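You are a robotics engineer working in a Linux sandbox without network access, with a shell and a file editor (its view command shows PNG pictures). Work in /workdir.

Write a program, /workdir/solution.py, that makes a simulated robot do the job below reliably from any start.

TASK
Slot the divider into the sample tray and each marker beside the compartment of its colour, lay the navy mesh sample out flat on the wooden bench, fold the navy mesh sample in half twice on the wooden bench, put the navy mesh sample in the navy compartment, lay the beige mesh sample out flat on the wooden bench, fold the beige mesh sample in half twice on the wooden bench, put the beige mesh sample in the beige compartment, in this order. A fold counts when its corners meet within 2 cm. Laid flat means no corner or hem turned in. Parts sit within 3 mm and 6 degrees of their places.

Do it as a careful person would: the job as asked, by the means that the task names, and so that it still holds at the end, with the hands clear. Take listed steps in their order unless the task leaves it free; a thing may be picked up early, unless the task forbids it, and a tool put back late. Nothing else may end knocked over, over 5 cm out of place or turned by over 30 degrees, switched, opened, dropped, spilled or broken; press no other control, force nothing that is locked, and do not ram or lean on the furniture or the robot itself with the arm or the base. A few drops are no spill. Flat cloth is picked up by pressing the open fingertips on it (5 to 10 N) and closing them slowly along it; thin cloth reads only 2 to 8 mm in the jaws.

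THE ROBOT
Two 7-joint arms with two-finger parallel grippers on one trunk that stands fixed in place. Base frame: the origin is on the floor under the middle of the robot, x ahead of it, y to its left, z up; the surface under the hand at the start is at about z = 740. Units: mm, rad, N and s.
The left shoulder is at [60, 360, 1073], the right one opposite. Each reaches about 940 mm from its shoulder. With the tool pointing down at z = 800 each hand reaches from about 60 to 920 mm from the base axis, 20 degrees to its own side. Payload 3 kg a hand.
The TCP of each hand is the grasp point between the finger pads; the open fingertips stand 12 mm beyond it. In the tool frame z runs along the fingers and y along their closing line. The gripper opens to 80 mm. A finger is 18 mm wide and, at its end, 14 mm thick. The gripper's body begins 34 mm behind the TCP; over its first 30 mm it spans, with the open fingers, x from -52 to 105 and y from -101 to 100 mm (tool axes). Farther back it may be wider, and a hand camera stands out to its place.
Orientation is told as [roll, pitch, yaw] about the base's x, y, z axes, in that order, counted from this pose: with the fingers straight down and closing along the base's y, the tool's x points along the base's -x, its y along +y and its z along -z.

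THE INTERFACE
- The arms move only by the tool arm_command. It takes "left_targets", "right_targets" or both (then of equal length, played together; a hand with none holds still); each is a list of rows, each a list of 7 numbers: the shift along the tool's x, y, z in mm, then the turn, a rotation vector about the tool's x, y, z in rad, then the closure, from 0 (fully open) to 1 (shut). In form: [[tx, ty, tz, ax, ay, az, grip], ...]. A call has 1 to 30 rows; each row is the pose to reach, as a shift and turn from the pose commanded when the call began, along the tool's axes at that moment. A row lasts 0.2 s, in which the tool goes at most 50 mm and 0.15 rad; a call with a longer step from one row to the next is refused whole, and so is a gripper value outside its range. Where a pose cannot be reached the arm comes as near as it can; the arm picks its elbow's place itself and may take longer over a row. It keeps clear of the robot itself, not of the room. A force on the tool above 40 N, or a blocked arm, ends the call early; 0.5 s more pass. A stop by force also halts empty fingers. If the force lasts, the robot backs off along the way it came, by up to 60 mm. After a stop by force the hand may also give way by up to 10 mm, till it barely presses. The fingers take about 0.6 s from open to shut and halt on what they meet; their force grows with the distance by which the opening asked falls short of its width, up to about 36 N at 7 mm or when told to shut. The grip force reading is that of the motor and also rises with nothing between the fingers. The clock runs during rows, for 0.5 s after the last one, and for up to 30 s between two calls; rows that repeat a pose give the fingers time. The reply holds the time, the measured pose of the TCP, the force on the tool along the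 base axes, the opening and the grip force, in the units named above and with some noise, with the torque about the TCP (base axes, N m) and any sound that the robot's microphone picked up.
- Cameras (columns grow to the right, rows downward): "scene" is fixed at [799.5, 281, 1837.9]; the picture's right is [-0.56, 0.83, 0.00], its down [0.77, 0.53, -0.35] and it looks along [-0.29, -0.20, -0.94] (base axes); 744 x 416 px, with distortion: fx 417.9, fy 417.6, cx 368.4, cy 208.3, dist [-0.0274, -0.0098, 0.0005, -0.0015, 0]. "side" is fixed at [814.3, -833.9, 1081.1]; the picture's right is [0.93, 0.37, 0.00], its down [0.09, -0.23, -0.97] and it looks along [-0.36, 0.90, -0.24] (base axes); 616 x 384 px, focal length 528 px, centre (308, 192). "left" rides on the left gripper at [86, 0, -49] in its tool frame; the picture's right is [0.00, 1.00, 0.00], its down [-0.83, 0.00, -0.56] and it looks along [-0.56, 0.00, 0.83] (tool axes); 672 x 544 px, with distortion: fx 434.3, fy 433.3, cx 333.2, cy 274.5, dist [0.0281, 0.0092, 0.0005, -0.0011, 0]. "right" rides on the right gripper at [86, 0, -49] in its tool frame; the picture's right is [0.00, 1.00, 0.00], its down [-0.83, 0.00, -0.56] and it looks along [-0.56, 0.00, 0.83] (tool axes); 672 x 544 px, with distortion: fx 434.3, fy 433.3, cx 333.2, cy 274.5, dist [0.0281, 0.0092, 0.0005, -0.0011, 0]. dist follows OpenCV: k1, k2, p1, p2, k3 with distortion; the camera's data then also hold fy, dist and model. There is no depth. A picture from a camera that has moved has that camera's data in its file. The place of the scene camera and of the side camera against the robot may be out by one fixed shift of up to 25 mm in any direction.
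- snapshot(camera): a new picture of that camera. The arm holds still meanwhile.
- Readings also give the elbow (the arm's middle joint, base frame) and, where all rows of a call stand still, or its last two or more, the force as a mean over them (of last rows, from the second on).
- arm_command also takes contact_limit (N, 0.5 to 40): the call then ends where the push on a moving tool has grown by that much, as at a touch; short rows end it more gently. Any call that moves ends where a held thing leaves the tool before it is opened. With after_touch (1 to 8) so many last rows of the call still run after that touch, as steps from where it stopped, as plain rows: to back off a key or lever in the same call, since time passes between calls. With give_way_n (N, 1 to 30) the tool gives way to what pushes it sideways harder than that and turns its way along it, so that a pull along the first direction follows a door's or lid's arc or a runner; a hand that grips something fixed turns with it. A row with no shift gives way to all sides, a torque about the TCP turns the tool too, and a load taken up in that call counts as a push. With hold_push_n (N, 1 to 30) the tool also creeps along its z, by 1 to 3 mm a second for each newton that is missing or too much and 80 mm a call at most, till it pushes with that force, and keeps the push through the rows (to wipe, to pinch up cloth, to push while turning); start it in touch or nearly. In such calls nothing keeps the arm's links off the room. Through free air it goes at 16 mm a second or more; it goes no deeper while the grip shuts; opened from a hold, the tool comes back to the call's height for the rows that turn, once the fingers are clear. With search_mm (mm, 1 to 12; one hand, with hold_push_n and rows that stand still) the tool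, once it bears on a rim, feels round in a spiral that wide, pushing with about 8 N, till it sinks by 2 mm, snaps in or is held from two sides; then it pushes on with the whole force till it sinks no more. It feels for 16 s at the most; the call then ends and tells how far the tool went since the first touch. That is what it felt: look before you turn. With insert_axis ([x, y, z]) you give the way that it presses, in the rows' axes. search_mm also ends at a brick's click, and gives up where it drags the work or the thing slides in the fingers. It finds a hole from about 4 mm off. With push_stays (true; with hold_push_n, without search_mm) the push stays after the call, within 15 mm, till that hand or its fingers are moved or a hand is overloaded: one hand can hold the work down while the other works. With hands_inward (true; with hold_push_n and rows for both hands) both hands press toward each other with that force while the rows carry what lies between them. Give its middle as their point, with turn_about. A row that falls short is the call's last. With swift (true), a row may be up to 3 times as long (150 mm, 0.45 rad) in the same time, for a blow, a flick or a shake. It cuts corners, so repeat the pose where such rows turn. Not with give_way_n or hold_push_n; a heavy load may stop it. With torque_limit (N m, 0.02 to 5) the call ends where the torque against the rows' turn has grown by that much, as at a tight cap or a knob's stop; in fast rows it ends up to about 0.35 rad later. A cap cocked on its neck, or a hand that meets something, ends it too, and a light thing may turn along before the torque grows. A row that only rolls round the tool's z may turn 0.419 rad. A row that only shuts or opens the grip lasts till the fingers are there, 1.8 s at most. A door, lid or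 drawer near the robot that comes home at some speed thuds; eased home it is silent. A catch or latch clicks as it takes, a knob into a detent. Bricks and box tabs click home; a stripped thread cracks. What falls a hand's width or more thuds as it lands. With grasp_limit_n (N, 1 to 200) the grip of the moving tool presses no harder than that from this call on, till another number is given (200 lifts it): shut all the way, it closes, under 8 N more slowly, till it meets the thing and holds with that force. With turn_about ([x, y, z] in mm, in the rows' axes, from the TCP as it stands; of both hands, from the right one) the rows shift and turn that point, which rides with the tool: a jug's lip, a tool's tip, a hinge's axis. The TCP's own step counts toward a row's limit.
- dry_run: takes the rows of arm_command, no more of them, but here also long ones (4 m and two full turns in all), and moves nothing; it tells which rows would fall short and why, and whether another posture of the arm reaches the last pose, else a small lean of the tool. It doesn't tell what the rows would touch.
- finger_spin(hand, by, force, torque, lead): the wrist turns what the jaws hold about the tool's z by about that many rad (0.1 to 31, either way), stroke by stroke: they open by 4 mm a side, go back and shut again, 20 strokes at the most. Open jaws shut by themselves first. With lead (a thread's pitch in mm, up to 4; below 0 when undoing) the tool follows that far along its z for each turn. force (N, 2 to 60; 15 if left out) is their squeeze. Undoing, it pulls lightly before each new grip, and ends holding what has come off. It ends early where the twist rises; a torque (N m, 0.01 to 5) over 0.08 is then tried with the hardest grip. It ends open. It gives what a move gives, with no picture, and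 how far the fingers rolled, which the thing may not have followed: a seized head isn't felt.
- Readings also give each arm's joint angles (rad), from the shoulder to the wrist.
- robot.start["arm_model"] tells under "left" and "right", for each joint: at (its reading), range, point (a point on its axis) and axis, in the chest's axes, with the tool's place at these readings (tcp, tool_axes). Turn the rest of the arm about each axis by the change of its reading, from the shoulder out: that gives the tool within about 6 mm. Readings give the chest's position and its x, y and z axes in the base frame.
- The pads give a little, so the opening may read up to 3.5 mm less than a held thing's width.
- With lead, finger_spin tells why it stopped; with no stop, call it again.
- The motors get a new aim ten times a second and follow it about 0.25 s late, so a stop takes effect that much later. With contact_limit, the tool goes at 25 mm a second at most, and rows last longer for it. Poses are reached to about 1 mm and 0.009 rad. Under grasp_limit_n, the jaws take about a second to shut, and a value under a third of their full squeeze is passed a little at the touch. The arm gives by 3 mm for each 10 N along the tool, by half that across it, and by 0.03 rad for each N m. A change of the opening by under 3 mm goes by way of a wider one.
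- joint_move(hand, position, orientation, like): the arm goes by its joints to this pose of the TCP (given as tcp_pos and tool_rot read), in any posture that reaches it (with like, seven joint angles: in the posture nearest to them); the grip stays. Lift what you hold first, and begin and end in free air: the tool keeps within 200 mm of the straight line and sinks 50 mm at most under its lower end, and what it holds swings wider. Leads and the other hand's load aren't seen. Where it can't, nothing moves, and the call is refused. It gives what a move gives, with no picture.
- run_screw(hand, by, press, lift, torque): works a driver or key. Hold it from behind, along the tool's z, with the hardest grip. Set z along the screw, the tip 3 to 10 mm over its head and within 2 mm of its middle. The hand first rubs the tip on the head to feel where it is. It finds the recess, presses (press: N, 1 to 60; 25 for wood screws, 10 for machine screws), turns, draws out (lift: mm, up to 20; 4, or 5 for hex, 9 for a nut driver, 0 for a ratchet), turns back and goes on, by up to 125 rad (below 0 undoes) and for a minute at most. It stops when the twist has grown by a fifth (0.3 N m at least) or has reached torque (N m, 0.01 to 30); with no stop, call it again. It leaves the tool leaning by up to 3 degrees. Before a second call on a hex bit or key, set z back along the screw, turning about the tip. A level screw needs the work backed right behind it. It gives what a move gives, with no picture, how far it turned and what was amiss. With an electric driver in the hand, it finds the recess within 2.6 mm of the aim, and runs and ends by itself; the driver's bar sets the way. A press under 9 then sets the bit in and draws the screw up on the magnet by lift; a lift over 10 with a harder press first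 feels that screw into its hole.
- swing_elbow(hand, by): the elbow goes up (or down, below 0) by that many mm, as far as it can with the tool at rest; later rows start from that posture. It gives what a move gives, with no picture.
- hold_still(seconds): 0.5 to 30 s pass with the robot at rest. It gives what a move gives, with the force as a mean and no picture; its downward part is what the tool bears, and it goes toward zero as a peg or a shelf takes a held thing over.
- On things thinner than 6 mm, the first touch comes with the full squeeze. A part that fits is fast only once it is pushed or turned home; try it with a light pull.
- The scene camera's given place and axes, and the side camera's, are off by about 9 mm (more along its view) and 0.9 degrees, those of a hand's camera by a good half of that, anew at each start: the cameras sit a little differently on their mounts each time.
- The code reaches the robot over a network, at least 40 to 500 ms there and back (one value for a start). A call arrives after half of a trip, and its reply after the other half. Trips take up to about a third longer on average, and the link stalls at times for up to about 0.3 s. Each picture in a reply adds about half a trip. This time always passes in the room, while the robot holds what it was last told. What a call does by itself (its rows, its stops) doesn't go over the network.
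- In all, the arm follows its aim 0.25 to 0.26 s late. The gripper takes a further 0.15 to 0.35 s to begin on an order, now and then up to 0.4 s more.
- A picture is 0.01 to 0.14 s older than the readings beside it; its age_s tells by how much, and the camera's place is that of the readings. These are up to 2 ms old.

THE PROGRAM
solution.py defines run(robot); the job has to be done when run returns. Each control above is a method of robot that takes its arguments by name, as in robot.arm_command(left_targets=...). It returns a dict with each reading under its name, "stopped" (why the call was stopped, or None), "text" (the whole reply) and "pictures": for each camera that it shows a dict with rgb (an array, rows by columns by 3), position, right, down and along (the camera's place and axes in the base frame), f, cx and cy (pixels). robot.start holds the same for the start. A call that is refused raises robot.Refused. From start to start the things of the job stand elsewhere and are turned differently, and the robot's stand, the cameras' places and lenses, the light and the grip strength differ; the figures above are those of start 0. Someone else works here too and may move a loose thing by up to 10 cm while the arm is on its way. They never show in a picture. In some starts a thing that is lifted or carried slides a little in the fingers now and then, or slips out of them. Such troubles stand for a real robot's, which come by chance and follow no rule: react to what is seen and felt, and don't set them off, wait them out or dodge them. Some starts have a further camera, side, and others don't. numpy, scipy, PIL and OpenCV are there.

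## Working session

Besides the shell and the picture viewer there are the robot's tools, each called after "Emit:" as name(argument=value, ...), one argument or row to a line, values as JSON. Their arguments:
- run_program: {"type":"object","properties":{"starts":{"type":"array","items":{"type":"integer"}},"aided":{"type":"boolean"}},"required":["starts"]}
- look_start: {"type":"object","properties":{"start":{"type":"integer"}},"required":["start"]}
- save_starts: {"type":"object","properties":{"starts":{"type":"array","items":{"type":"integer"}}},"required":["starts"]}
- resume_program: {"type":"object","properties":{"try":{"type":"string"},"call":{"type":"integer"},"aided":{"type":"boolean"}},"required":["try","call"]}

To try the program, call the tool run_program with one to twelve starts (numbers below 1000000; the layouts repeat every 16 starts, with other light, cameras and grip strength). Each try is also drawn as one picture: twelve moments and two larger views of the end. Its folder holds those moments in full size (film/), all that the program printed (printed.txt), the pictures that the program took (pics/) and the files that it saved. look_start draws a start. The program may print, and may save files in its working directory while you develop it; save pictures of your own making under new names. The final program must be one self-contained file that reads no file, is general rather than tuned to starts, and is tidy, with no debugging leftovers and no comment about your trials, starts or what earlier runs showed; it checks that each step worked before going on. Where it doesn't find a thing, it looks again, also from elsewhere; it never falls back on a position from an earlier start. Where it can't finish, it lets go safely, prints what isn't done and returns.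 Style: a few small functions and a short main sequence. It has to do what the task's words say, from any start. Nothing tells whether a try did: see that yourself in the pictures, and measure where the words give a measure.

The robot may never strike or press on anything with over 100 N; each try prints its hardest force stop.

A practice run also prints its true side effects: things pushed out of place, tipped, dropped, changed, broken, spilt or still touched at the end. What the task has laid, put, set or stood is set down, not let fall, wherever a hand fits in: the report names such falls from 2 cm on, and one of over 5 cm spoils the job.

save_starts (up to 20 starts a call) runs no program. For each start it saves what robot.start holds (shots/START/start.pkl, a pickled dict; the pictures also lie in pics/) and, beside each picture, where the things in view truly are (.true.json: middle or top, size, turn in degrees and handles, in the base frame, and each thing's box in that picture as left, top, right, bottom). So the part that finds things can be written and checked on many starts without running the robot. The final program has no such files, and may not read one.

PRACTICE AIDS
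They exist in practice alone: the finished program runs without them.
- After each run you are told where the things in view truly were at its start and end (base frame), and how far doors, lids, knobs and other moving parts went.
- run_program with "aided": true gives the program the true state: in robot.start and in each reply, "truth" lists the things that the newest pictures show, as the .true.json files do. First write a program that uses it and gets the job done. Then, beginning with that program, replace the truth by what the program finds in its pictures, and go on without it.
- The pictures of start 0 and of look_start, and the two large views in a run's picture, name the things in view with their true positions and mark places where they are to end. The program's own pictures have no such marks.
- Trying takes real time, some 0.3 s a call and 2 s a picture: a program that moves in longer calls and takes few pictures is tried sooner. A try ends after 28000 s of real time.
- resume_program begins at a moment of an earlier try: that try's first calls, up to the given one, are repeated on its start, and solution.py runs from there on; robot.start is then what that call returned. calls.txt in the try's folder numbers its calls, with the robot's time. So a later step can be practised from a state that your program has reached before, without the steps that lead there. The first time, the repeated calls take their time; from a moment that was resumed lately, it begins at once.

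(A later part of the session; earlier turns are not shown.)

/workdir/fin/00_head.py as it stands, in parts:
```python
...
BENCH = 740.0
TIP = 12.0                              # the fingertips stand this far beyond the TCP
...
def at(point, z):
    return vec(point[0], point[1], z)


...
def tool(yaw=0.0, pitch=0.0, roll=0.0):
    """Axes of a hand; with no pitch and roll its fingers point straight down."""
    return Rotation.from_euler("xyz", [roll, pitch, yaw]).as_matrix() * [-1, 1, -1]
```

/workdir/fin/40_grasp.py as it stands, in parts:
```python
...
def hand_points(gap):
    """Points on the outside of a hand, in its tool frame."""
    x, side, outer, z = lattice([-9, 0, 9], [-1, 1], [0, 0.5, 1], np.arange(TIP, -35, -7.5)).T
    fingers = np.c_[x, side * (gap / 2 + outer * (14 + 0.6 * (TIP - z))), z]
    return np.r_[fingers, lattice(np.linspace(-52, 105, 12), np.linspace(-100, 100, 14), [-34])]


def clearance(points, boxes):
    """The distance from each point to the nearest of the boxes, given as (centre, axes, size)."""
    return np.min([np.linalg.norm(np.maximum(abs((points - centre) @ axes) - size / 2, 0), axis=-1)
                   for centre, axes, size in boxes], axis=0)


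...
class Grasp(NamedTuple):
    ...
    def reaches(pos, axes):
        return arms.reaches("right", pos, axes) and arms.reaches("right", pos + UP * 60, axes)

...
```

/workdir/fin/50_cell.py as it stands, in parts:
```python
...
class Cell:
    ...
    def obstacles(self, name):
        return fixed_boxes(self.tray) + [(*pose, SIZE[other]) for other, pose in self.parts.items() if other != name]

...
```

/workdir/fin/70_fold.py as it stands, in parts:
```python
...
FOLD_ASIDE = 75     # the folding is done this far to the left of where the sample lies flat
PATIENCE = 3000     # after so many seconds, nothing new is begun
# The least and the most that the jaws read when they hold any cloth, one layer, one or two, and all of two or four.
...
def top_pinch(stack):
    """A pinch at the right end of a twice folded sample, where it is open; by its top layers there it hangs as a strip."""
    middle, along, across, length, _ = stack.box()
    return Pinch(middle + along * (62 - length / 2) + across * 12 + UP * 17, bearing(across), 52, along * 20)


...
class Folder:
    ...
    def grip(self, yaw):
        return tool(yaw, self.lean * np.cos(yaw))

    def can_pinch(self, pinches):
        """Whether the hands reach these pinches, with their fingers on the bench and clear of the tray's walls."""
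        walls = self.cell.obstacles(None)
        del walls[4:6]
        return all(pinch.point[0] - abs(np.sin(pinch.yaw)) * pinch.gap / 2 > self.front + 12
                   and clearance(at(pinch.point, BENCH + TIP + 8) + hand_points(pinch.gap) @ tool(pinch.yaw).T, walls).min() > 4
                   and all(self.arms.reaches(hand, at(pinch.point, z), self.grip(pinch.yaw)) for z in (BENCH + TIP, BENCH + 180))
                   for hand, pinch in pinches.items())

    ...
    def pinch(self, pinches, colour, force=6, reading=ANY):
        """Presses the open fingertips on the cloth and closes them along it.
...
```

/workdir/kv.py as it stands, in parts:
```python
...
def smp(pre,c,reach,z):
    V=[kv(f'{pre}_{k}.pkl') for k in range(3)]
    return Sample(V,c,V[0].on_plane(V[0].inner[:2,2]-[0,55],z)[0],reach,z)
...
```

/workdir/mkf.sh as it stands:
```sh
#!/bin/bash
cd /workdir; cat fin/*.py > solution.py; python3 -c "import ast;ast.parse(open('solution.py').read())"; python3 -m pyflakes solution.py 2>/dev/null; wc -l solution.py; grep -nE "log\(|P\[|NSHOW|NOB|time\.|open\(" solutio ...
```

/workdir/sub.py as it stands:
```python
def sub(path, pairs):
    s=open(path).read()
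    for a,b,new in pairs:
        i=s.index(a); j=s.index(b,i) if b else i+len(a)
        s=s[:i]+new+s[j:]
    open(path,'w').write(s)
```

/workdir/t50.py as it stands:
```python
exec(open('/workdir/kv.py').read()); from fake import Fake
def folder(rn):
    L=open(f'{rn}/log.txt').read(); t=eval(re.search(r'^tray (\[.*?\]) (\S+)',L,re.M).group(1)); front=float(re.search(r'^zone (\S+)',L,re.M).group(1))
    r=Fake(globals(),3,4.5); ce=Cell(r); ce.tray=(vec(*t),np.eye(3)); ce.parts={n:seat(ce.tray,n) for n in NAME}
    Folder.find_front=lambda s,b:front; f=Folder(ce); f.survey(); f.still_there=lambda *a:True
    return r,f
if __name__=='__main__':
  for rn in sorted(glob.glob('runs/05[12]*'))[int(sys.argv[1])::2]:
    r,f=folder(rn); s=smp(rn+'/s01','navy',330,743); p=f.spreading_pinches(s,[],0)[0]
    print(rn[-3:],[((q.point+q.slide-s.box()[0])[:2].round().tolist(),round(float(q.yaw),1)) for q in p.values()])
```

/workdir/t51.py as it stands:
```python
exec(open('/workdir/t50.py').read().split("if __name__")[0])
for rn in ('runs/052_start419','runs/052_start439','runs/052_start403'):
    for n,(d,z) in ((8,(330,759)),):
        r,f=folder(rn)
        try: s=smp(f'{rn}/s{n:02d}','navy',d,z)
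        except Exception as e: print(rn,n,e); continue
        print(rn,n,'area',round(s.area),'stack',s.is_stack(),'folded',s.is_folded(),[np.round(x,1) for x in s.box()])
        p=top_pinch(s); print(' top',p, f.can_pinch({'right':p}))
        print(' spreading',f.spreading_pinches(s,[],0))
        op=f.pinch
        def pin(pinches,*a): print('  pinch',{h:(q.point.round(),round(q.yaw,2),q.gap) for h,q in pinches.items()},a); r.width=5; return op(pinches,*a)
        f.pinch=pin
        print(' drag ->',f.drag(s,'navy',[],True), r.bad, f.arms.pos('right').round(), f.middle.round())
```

```bash
cd /workdir; cat fin/50_cell.py
```

```text
# ---------------------------------------------------------------- fitting out the tray

# A marker's and the divider's way into the slot: shifts of the lowest corner along and across it, pitch and roll.
ENTRY = np.array([[(-4, -3.5, .12, .22), (-4, 1, .12, .22), (-4, 2.5, .12, 0), (3, 2.5, .12, 0), (3.5, 2.5, 0, 0)],
                  [(-3, -2.5, .05, .3), (3, -2.5, .05, .3), (3, -2.5, -.02, .3), (3, 1.5, -.02, .3), (3, 2.5, 0, 0)]])


class Cell:
    """The robot at the bench, with what it has seen of the tray and the parts."""

    def __init__(self, robot):
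        self.arms = Arms(robot)
        self.tray = None
        self.parts = {}
        self.last_seen = {}
        self.misses = []
        self.loose = list(NAME)     # the parts that still stand about

    def survey(self):
        self.survey_tray()
        self.survey_left()

    def survey_tray(self):
        """Finds the tray and, from several sides of it, how the right camera sits on its mount."""
        arms = self.arms
        arms.park("left")
        for x, y in ((600, -330), (600, 50), (560, -700), (600, -330)):
            view = arms.look("right", vec(x, y, BENCH), 620, 0.42)
            pose = view and tray_in(view)
            if not pose:
                continue
            views = [view] + [arms.look("right", pose[0], *how) for how in ((480, 0.2, 0), (380, 0.3, 1.57), (420, 0.4, -0.9))]
            views = [view for view in views if view]
            seeds = [TRAY.fit([view], *TRAY.hunt([view], pose[0][None], pose[1][None], [10, 10, 6, .02, .02, .03]),
                              range(6), signed=True) for view in views]
            self.tray = TRAY.fit(views, at(pose[0], BENCH), yawed(bearing(pose[1][:, 0])), [0, 1, 5],
                                 [arms.lens["right"]], True, seeds)
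            if len(views) > 2 and min(TRAY.score([view], *self.tray) for view in views) > 0.5:
                return
            arms.lens["right"][:] = 0
        raise Trouble("the tray was not found")

    def survey_left(self):
        """Finds, from the tray, how the left camera sits on its mount."""
        arms = self.arms
        arms.park("right")
        for how in ((560, 0.6, -1.2), (620, 0.7, -1.0), (520, 0.7, -1.4)):
            view = arms.look("left", self.tray[0] + [0, 60, 0], *how)
            if view:
                seed = TRAY.hunt([view], self.tray[0][None], self.tray[1][None], [10, 10, 6, .02, .02, .03])
                TRAY.fit([view], *self.tray, [], [arms.lens["left"]], True, [TRAY.fit([view], *seed, range(6), signed=True)])
                if TRAY.score([view], *self.tray) > 0.5:
                    break
                arms.lens["left"][:] = 0
        arms.park("left")

    def check_tray(self):
        """Looks where the tray stands now, and returns the picture."""
        for how in ((450, 0.2, 0.0), (560, 0.3, 1.2), (600, 0.4, -0.6)):
            view = self.arms.look("right", self.tray[0], *how)
            pose = view and (tray_near(view, *self.tray, 8) or tray_near(view, *self.tray, 120))
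            if pose:
                self.tray = pose
                return view
        raise Trouble("the tray was lost from sight")

    def doubt(self, places):
        """What speaks against a part being at each place: the tray's wood is there, or a grasp there came to nothing."""
        inside = clearance(places, fixed_boxes(self.tray)[:4]) < 1.5
        return inside + sum(0.1 * (np.linalg.norm(places - place, axis=-1) < 15) for place in self.misses)

    def find_parts(self, name, others):
        """Looks for a part, first where it was last, then all over the bench; notes the others seen with it."""
        first = at(self.last_seen.get(name, self.tray[0] + [130, 350, 0]), BENCH)
        spots = sorted(self.tray[0] + lattice((-120, 180), (-250, 50, 350, 650), [0]), key=lambda spot: span(spot, first))
        for k, spot in enumerate(([first] * 2 + spots) * 2):
            if k == 10:
                self.misses = []
            ways = ((450, 0.45, 0.3), (380, 0.5, 1.2), (420, 0.55, -0.4)) if k != 1 else ((300, 0.3, 0), (330, 0.4, 1.7), (330, 0.6, 0.7))
            views = [view for view in (self.arms.look("right", spot, *how) for how in ways) if view]
            for level in () if len(views) < 2 else (5,) if name == "divider" else (5, 27, 16):
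                pose = search_part(views, name, spot, level, self.doubt, 0.64 + 0.1 * (level > 5) - 0.08 * (k >= 10))
                if pose:
                    found = {other: search_part(views, other, spot, 5, self.doubt, 0.66) for other in others}
                    for each, pose in {**found, name: pose}.items():
                        if pose:
                            self.parts[each], self.last_seen[each] = pose, pose[0]
                    return views
        raise Trouble(f"the {NAME[name]} was not found")

    def obstacles(self, name):
        return fixed_boxes(self.tray) + [(*pose, SIZE[other]) for other, pose in self.parts.items() if other != name]

    def free_spot(self, room):
        """A bare place on the bench beside the tray."""
        wanted = at(self.tray[0] + [-70, 330, 0], BENCH)
        spots, view = grid(wanted, 120, 10), self.arms.look("right", wanted, 520, 0.1)
        if view is None:
            raise Trouble("no place to put a part down is in view")
        spot = spots[np.argmax(np.minimum(view.room_at(spots), room) - 0.1 * np.linalg.norm(spots - wanted, axis=1))]
        return spot

    def holds(self, hand, grasp):
        return abs(self.arms.width(hand) - grasp.width + 1) < 3

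    def let_go(self, hand, gap):
        arms = self.arms
        arms.move(hand, gap=gap, rows=2)
        arms.glide({hand: [(arms.pos(hand) - arms.axes(hand)[:, 2] * 25,), (arms.pos(hand) - arms.axes(hand)[:, 2] * 25 + UP * 50,)]},
                   step=15)

    def pick(self, name, grasp, views):
        """Takes a part up with the right hand, if a last look shows it still in its place."""
        arms, pose = self.arms, self.parts.pop(name)
        pos, axes = grasp.hand(pose, closed=False)
        arms.move("right", gap=80)
        if not arms.travel("right", pos - axes[:, 2] * 65, axes) and not arms.travel("right", pos + UP * 60, axes):
            return False
        view = arms.photo("right")
        self.misses.append(pose[0])
        nearby = BOX[name].hunt([view], pose[0][None], pose[1][None], [1, 1, 1, .01, .01, .01], 5)
        if BOX[name].score([view], *nearby) < 0.35 or np.linalg.norm(nearby[0] - pose[0]) > 7:
            return False
        pos, axes = grasp.hand(refine(views + [view], name, *pose), closed=False)
        arms.move("right", pos - axes[:, 2] * 32, axes, grasp.gap(), rows=4, step=12)
        arms.touch("right", pos, axes)
        if np.linalg.norm(pos - arms.pos("right")) < 8:
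            arms.move("right", gap=0)
        if not self.holds("right", grasp):
            self.let_go("right", grasp.gap())
            return False
        pos = arms.pos("right")
        # More than a newton hanging from the hand means that the part has caught on something.
        if arms.move("right", pos + UP * 16, step=4, contact_limit=6) and arms.weight("right") < 1.2:
            self.misses = []
            arms.move("right", pos + UP * 60, step=15)
            return self.holds("right", grasp)
        arms.touch("right", pos)
        self.let_go("right", grasp.gap())
        return False

    def bring(self, hand, name, grasp, goal, height):
        """Carries the held part to that height over a goal; tells whether it is there and still held."""
        arms = self.arms
        pos, axes = grasp.hand(goal)
        above = at(pos, max(pos[2] + 60, arms.pos(hand)[2]))
        done = arms.carry(hand, above, axes) and arms.move(hand, pos + UP * height, axes, step=15)
        self.last_seen[name] = arms.pos(hand) - arms.axes(hand) @ grasp.frame.T @ grasp.point
        return done and self.holds(hand, grasp)

    def put_down(self, hand, name, grasp, goal):
        if self.bring(hand, name, grasp, goal, 20):
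            self.arms.touch(hand, grasp.hand(goal)[0] - UP * 12, limit=2.5)
        self.let_go(hand, grasp.gap() + 8)

    def feel_in(self, name, grasp, goal, way):
        """Dips one corner of the held part into its slot, slides it up to the slot's walls and sets it straight.

        Returns how much earlier than expected it touched, as it does when it has slid in the fingers.
        """
        arms, rim = self.arms, TRAY_HEIGHT - SLOT[name][2]

        def hand(signs, step, height):
            along, across, pitch, roll = step * np.tile(signs, 2)
            corner, axes = SIZE[name] * [*signs, -1] / 2, goal[1] @ spin([0, pitch, 0]) @ spin([-roll, 0, 0])
            return grasp.hand((goal[0] + goal[1] @ (corner + [along, across, height]) - axes @ corner, axes))

        def free(pos, axes):
            return clearance(pos + hand_points(grasp.width) @ axes.T, fixed_boxes(self.tray)).min() > 3 and arms.reaches("right", pos, axes)

        first, *steps = ENTRY[int(name == "divider")]
        near_end = np.sign(grasp.point[0]) or way
        signs = next((signs for signs in lattice([near_end, -near_end], [way, -way]) if free(*hand(signs, first, rim))), None)
        if signs is None:
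            return 0
        arms.move("right", *hand(signs, first, rim + 14), step=15)
        arms.settle("right", *hand(signs, first, rim + 5))
        arms.move("right", *hand(signs, first, rim - 14), step=1.2, contact_limit=1.5)
        height = (arms.pos("right") - hand(signs, first, 0)[0])[2]
        down = (-arms.axes("right")[2]).tolist()
        arms.glide({"right": [hand(signs, step, height) for step in steps]}, rows=6, hold_push_n=3.5, insert_axis=down)
        return max(0, height - rim + 3)

    def insert(self, name, grasp, goal):
        """Feels the held part into its slot; if it will not go, the part is stood on the bench."""
        arms = self.arms
        for attempt, way in enumerate((1, -1, 1)):
            if not self.bring("right", name, grasp, goal, 75):
                return False
            pose = tray_near(arms.photo("right"), *self.tray, 8)
            self.tray = pose or self.tray
            if not pose:
                self.check_tray()
            centre, axes = seat(self.tray, name)
            goal = centre, axes @ yawed(np.pi * (axes[:, 0] @ goal[1][:, 0] < 0))
            if not self.bring("right", name, grasp, goal, 45):
                return False
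            pos, axes = grasp.hand(goal)
            home = pos[2] + self.feel_in(name, grasp, goal, way)
            for search in ({}, {}, {"search_mm": 3}, {"search_mm": 3})[:2 + attempt]:
                if arms.pos("right")[2] > home + 2 and self.holds("right", grasp):
                    arms.move("right", rows=10, hold_push_n=7, insert_axis=(-axes[2]).tolist(), **search)
            if arms.pos("right")[2] < home + 4 or arms.touch("right", at(arms.pos("right"), home + 40), limit=12):
                self.let_go("right", grasp.width + 12)
                return True
        spot = self.free_spot(130)
        self.put_down("right", name, grasp, (spot + UP * SIZE[name][2] / 2, goal[1]))
        return False

    def press_home(self, name):
        """Presses on top of the slotted part with shut fingers; tells whether it is down on the tray's floor."""
        arms, (centre, axes) = self.arms, seat(self.tray, name)
        heights = []
        for shift in (85, -85) if name == "divider" else (0,):
            pos = centre + axes[:, 0] * shift + UP * (SIZE[name][2] / 2 + TIP)
            turn = tool(wrap(bearing(axes[:, 1]), np.pi))
            arms.move("right", gap=2)
            if not arms.carry("right", pos + UP * 45, turn):
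                return False
            arms.move("right", pos + UP * 26, step=10)
            arms.touch("right", pos - UP * 5, limit=10)
            heights.append(arms.pos("right")[2] - pos[2])
            arms.move("right", pos + UP * 45, step=15)
        return max(np.abs(heights)) < 2

    def looks_seated(self, name, view):
        """Whether a picture shows both ends of a part in their places."""
        centre, axes = seat(self.tray, name)
        box, guesses = Box(SIZE[name], SIZE[name][0] / 12), combine(grid(centre, 12, 3), yawed(np.arange(-8, 9) * 4 / SIZE[name][0]) @ axes)
        pose = box.hunt([view], *guesses, [1.5, 1.5, 0, 0, 0, 2 / SIZE[name][0]])
        ends = pose[0] - centre + np.outer([-1, 1], pose[1][:, 0] - axes[:, 0]) * SIZE[name][0] / 2
        return box.score([view], *pose) > 0.3 and abs(ends @ axes[:, 1]).max() < 6

    def is_home(self, name):
        return self.press_home(name) and (name != "divider" or self.looks_seated(name, self.check_tray()))

    def hand_over(self, grasp, goal, spot):
        """The left hand takes the divider, which the right holds by its edges, and stands it on the bench."""
        arms = self.arms
        if not self.bring("right", "divider", grasp, goal, 0):
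            return
        approach, outward = vec(0, -1, -1) / np.sqrt(2) @ goal[1], -np.sign(grasp.point[0]) * np.eye(3)[0]
        second = Grasp(outward * 70 - approach * 9, np.c_[outward, np.cross(approach, outward), approach], 0, SIZE["divider"][1])
        pos, axes = second.hand(goal)
        arms.move("left", gap=45)
        if arms.travel("left", pos - axes[:, 2] * 90, axes):
            arms.move("left", pos - axes[:, 2] * 35, axes, step=15)
            arms.touch("left", pos, axes)
            arms.move("left", gap=0, rows=8)
        if self.holds("left", second):
            self.let_go("right", 60)
            arms.park("right")
            turn = spin([np.pi / 4, 0, 0]) @ goal[1]
            self.put_down("left", "divider", second, (spot + UP * SIZE["divider"][2] / 2, turn))
        else:
            self.let_go("left", 45)
            arms.park("left")
            self.put_down("right", "divider", grasp, (spot + UP * SIZE["divider"][1] / 2, spin([-np.pi / 4, 0, 0]) @ goal[1]))
        arms.park("left")

    def rearrange(self, name, views):
        """Moves a part to a bare place, and stands it up if that can be done."""
        pose, size = self.parts[name], SIZE[name]
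        spot, flat = self.free_spot(size[0] / 2 + 60), levelled(pose[1])
        turns = yawed(np.radians([0, 45, -45, 90, -90, 135, -135, 180]))
        choices = [[(spot + UP * (abs(turn[2]) @ size / 2), turn) for turn in turns @ spin([tilt, 0, 0])] for tilt in (0, 0.16, -0.16)]
        choices.append([(spot + UP * (abs(flat[2]) @ size / 2), turn) for turn in sorted(turns @ flat, key=lambda turn: -turn[1, 2])])
        passing = name == "divider" and abs(flat[2, 1]) > 0.5
        if passing:
            lying = yawed(-bearing(flat[:, 0])) @ flat
            choices = [[(vec(520, 0, BENCH + 150), spin([np.pi / 4, 0, 0]) @ turn @ lying) for turn in yawed(vec(0, np.pi))]]
        for goals in choices:
            plan = plan_transfer(self.arms, grasps(name, pose[1]), pose, goals, self.obstacles(name))
            if plan:
                if self.pick(name, plan[0], views):
                    self.hand_over(*plan, spot) if passing else self.put_down("right", name, *plan)
                return
        self.misses.append(pose[0])

    def slot(self, name):
        """Puts a part into its slot and makes sure that it sits there."""
        waiting = self.loose = [other for other in self.loose if other != name]
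        for _ in range(14):
            self.parts.pop(name, None)
            views = self.find_parts(name, waiting)
            pose, (centre, axes) = self.parts[name], seat(self.tray, name)
            plan, upright = None, abs(pose[1][2, 2]) > 0.8
            if upright and span(pose[0], centre) < 6 and pose[0][2] < centre[2] + 10 and self.is_home(name):
                break
            if upright:
                pose = self.parts[name] = pose[0], pose[1] * [1, np.sign(pose[1][2, 2]), np.sign(pose[1][2, 2])]
                thin = [grasp for grasp in grasps(name, pose[1]) if grasp.width == SIZE[name][1]]
                plan = plan_transfer(self.arms, thin, pose, [(centre, axes), (centre, axes @ yawed(np.pi))], self.obstacles(name))
            in_the_way = [other for other in waiting if other in self.parts and upright
                          and clearance(self.parts[other][0], [(*pose, SIZE[name])]) < 90]
            if plan:
                if self.pick(name, plan[0], views) and self.insert(name, *plan) and self.is_home(name):
                    break
            else:
                self.rearrange(min(in_the_way, key=lambda other: self.parts[other][0][1], default=name), views)
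        else:
            raise Trouble(f"the {NAME[name]} would not go into its slot")
        self.parts[name] = seat(self.tray, name)

    def check_parts(self):
        """Makes sure that the parts still sit in their slots: by a look, and where that leaves a doubt by a touch."""
        view = self.check_tray()
        for name in NAME:
            if not self.looks_seated(name, view) and not self.press_home(name):
                self.slot(name)
```

```bash
cd /workdir; cat fin/35_tray.py | head -40; grep -n "def hand_points" -A14 fin/40_grasp.py; grep -n "def fixed_boxes" -A14 fin/*.py; grep -n "def clearance" -A8 fin/*.py; cat > t52.py <<'EOF'
exec(open('/workdir/t50.py').read().split("if __name__")[0])
rn='runs/052_start419'; r,f=folder(rn); s=smp(f'{rn}/s08','navy',330,759); p=top_pinch(s)
walls=f.cell.obstacles(None); print(f.cell.tray[0], f.front)
P=at(p.point, BENCH + TIP + 8) + hand_points(p.gap) @ tool(p.yaw).T
for w in walls: print(w[0].round(),w[2],clearance(P,[w]).min().round(1))
print([f.arms.reaches('right', at(p.point, z), f.grip(p.yaw)) for z in (BENCH + TIP, BENCH + 180)])
EOF
python3 t52.py
```

```text
# ---------------------------------------------------------------- the tray

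SLOT = {"navy": vec(-100, -120, 16), "beige": vec(100, -120, 16), "divider": vec(0, 31, 6)}
COMPARTMENT = {"navy": vec(-100, 31, 6), "beige": vec(100, 31, 6)}
TRAY_HEIGHT = 30.0
TRAY_RIM = (frame_edges(0, 0, TRAY_HEIGHT, 410, 310, True) + frame_edges(0, 31, TRAY_HEIGHT, 394, 232, False))
TRAY = Shape(TRAY_RIM + [edge for colour in COMPARTMENT for edge in
                         frame_edges(*COMPARTMENT[colour], 40, 120, colour == "beige")
                         + frame_edges(*SLOT[colour][:2], TRAY_HEIGHT, 14.6, 50.6, False)], 6, least=0.08)


def tray_in(view):
    """The tray's pose from one picture, going by its navy label, or None."""
    for least in (0.6, 0.45, 0.33, 0.24):
        _, labels, stats, _ = cv2.connectedComponentsWithStats((view.blue > least).astype(np.uint8))
        for label in np.flatnonzero(stats[1:, 4] > 200) + 1:
            spots = view.on_plane(np.argwhere(labels == label)[:, ::-1], BENCH + 6)[:, :2]
            middle, size, degrees = cv2.minAreaRect(spots.astype(np.float32))
            if 90 < max(size) < 150 and 25 < min(size) < 60:
                axes = yawed(np.radians(degrees) + (size[0] > size[1]) * np.pi / 2 + vec(0, np.pi))
                pose = TRAY.hunt([view], at(middle, BENCH + 6) - axes @ COMPARTMENT["navy"], axes, [6, 6, 5, .01, .01, .03])
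                if TRAY.score([view], *pose) > 0.35:
                    return pose
    return None


def tray_near(view, centre, axes, reach):
    """The tray's pose from one picture, if it is within reach of a given pose, or None."""
    centres, turns = combine(grid(centre, reach, min(8, reach / 2)), yawed(np.arange(-reach, reach + 1, 8) / 200) @ axes)
    best = np.argsort(-Shape(TRAY_RIM, 20).score([view], centres, turns, 1))[:300]
    pose = TRAY.hunt([view], centres[best], turns[best], [3, 3, 0, 0, 0, 0.015])
    return TRAY.fit([view], *pose, [0, 1, 5], signed=True) if TRAY.score([view], *pose) > 0.5 else None


3:def hand_points(gap):
4-    """Points on the outside of a hand, in its tool frame."""
5-    x, side, outer, z = lattice([-9, 0, 9], [-1, 1], [0, 0.5, 1], np.arange(TIP, -35, -7.5)).T
6-    fingers = np.c_[x, side * (gap / 2 + outer * (14 + 0.6 * (TIP - z))), z]
7-    return np.r_[fingers, lattice(np.linspace(-52, 105, 12), np.linspace(-100, 100, 14), [-34])]
8-
9-
10-def clearance(points, boxes):
11-    """The distance from each point to the nearest of the boxes, given as (centre, axes, size)."""
12-    return np.min([np.linalg.norm(np.maximum(abs((points - centre) @ axes) - size / 2, 0), axis=-1)
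13-                   for centre, axes, size in boxes], axis=0)
14-
15-
16-def fixed_boxes(tray):
17-    """The tray's walls and floor, and the bench under it."""
fin/40_grasp.py:16:def fixed_boxes(tray):
fin/40_grasp.py-17-    """The tray's walls and floor, and the bench under it."""
fin/40_grasp.py-18-    centre, axes = tray
fin/40_grasp.py-19-    blocks = [(0, -120, 15, 410, 70, 30), (0, 151, 15, 410, 8, 30), (-201, 0, 15, 8, 310, 30), (201, 0, 15, 8, 310, 30),
fin/40_grasp.py-20-              (0, 0, 3, 410, 310, 6), (0, 0, -100, 4000, 4000, 200)]
fin/40_grasp.py-21-    return [(centre + axes @ block[:3], axes, vec(*block[3:])) for block in blocks]
fin/40_grasp.py-22-
fin/40_grasp.py-23-
fin/40_grasp.py-24-def seat(tray, name):
fin/40_grasp.py-25-    """The pose of a part that sits in its slot."""
fin/40_grasp.py-26-    centre, axes = tray
fin/40_grasp.py-27-    return centre + axes @ (SLOT[name] + UP * SIZE[name][2] / 2), axes @ yawed(np.pi / 2)
fin/40_grasp.py-28-
fin/40_grasp.py-29-
fin/40_grasp.py-30-class Grasp(NamedTuple):
fin/40_grasp.py:10:def clearance(points, boxes):
fin/40_grasp.py-11-    """The distance from each point to the nearest of the boxes, given as (centre, axes, size)."""
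fin/40_grasp.py-12-    return np.min([np.linalg.norm(np.maximum(abs((points - centre) @ axes) - size / 2, 0), axis=-1)
fin/40_grasp.py-13-                   for centre, axes, size in boxes], axis=0)
fin/40_grasp.py-14-
fin/40_grasp.py-15-
fin/40_grasp.py-16-def fixed_boxes(tray):
fin/40_grasp.py-17-    """The tray's walls and floor, and the bench under it."""
fin/40_grasp.py-18-    centre, axes = tray
[ 554.39 -499.16  740.  ] 265.281
[ 554. -619.  755.] [410.  70.  30.] 24.0
[ 554. -348.  755.] [410.   8.  30.] 46.6
[ 353. -499.  755.] [  8. 310.  30.] 24.0
[ 755. -499.  755.] [  8. 310.  30.] 238.8
[ 554. -499.  743.] [410. 310.   6.] 2.0
[ 554. -499.  640.] [4000. 4000.  200.] 8.0
[ 554. -468.  764.] [231.   8.  36.] 38.6
[ 454. -619.  777.] [50. 14. 42.] 1.7
[ 654. -619.  777.] [50. 14. 42.] 133.6
[True, True]
```

```bash
cd /workdir; python3 - <<'EOF'
from sub import sub
sub('fin/70_fold.py', [("""        return all(pinch.point[0] - abs(np.sin(pinch.yaw)) * pinch.gap / 2 > self.front + 12
                   and clearance(at(pinch.point, BENCH + TIP + 8) + hand_points(pinch.gap) @ tool(pinch.yaw).T, walls).min() > 4
""", None, """
        def room(pinch):
            lowest = at(pinch.point, np.clip(pinch.point[2], BENCH + 8, BENCH + 17) + TIP)
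            return clearance(lowest + hand_points(pinch.gap) @ tool(pinch.yaw).T, walls).min()

        return all(pinch.point[0] - abs(np.sin(pinch.yaw)) * pinch.gap / 2 > self.front + 12 and room(pinch) > 4
""")])
EOF
./mkf.sh; python3 t51.py 2>&1 | head -6; python3 t45.py | tail -3; df -h /workdir | tail -1
```

```text
1930 solution.py
runs/052_start419 8 area 28971 stack True folded True [array([ 449., -457.,  740.]), array([-0.,  1.,  0.]), array([1., 0., 0.]), np.float64(195.0), np.float64(157.1)]
 top Pinch(point=array([ 461.2343338 , -492.43246216,  757.        ]), yaw=np.float64(0.005775943875055978), gap=52, slide=array([-0.11551824, 19.99966639,  0.        ]), edges=None) True
 spreading None
  pinch {'right': (array([ 461., -492.,  757.]), np.float64(0.01), 52)} ('navy', 5, (2.2, 11))
 drag -> [] [] [ 472. -271.  938.] [ 472. -126.  740.]
runs/052_start439 8 area 27861 stack True folded True [array([524. , -50.8, 740. ]), array([0., 1., 0.]), array([ 1., -0.,  0.]), np.float64(190.8), np.float64(154.1)]
 scan 9 330Done: check that the samples are still in their compartments.
Done: check that the parts are still in their slots.
[]
/dev/vda        252G  9.9G   72G  13% /
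```

```bash
cd /workdir; sed -i 's/^PATIENCE = 3000 /PATIENCE = 2600 /' fin/70_fold.py; ./mkf.sh; grep -n "^PATIENCE" solution.py; rm -rf fin_053; cp -r fin fin_053
```

```text
1930 solution.py
1303:PATIENCE = 2600     # after so many seconds, nothing new is begun
```

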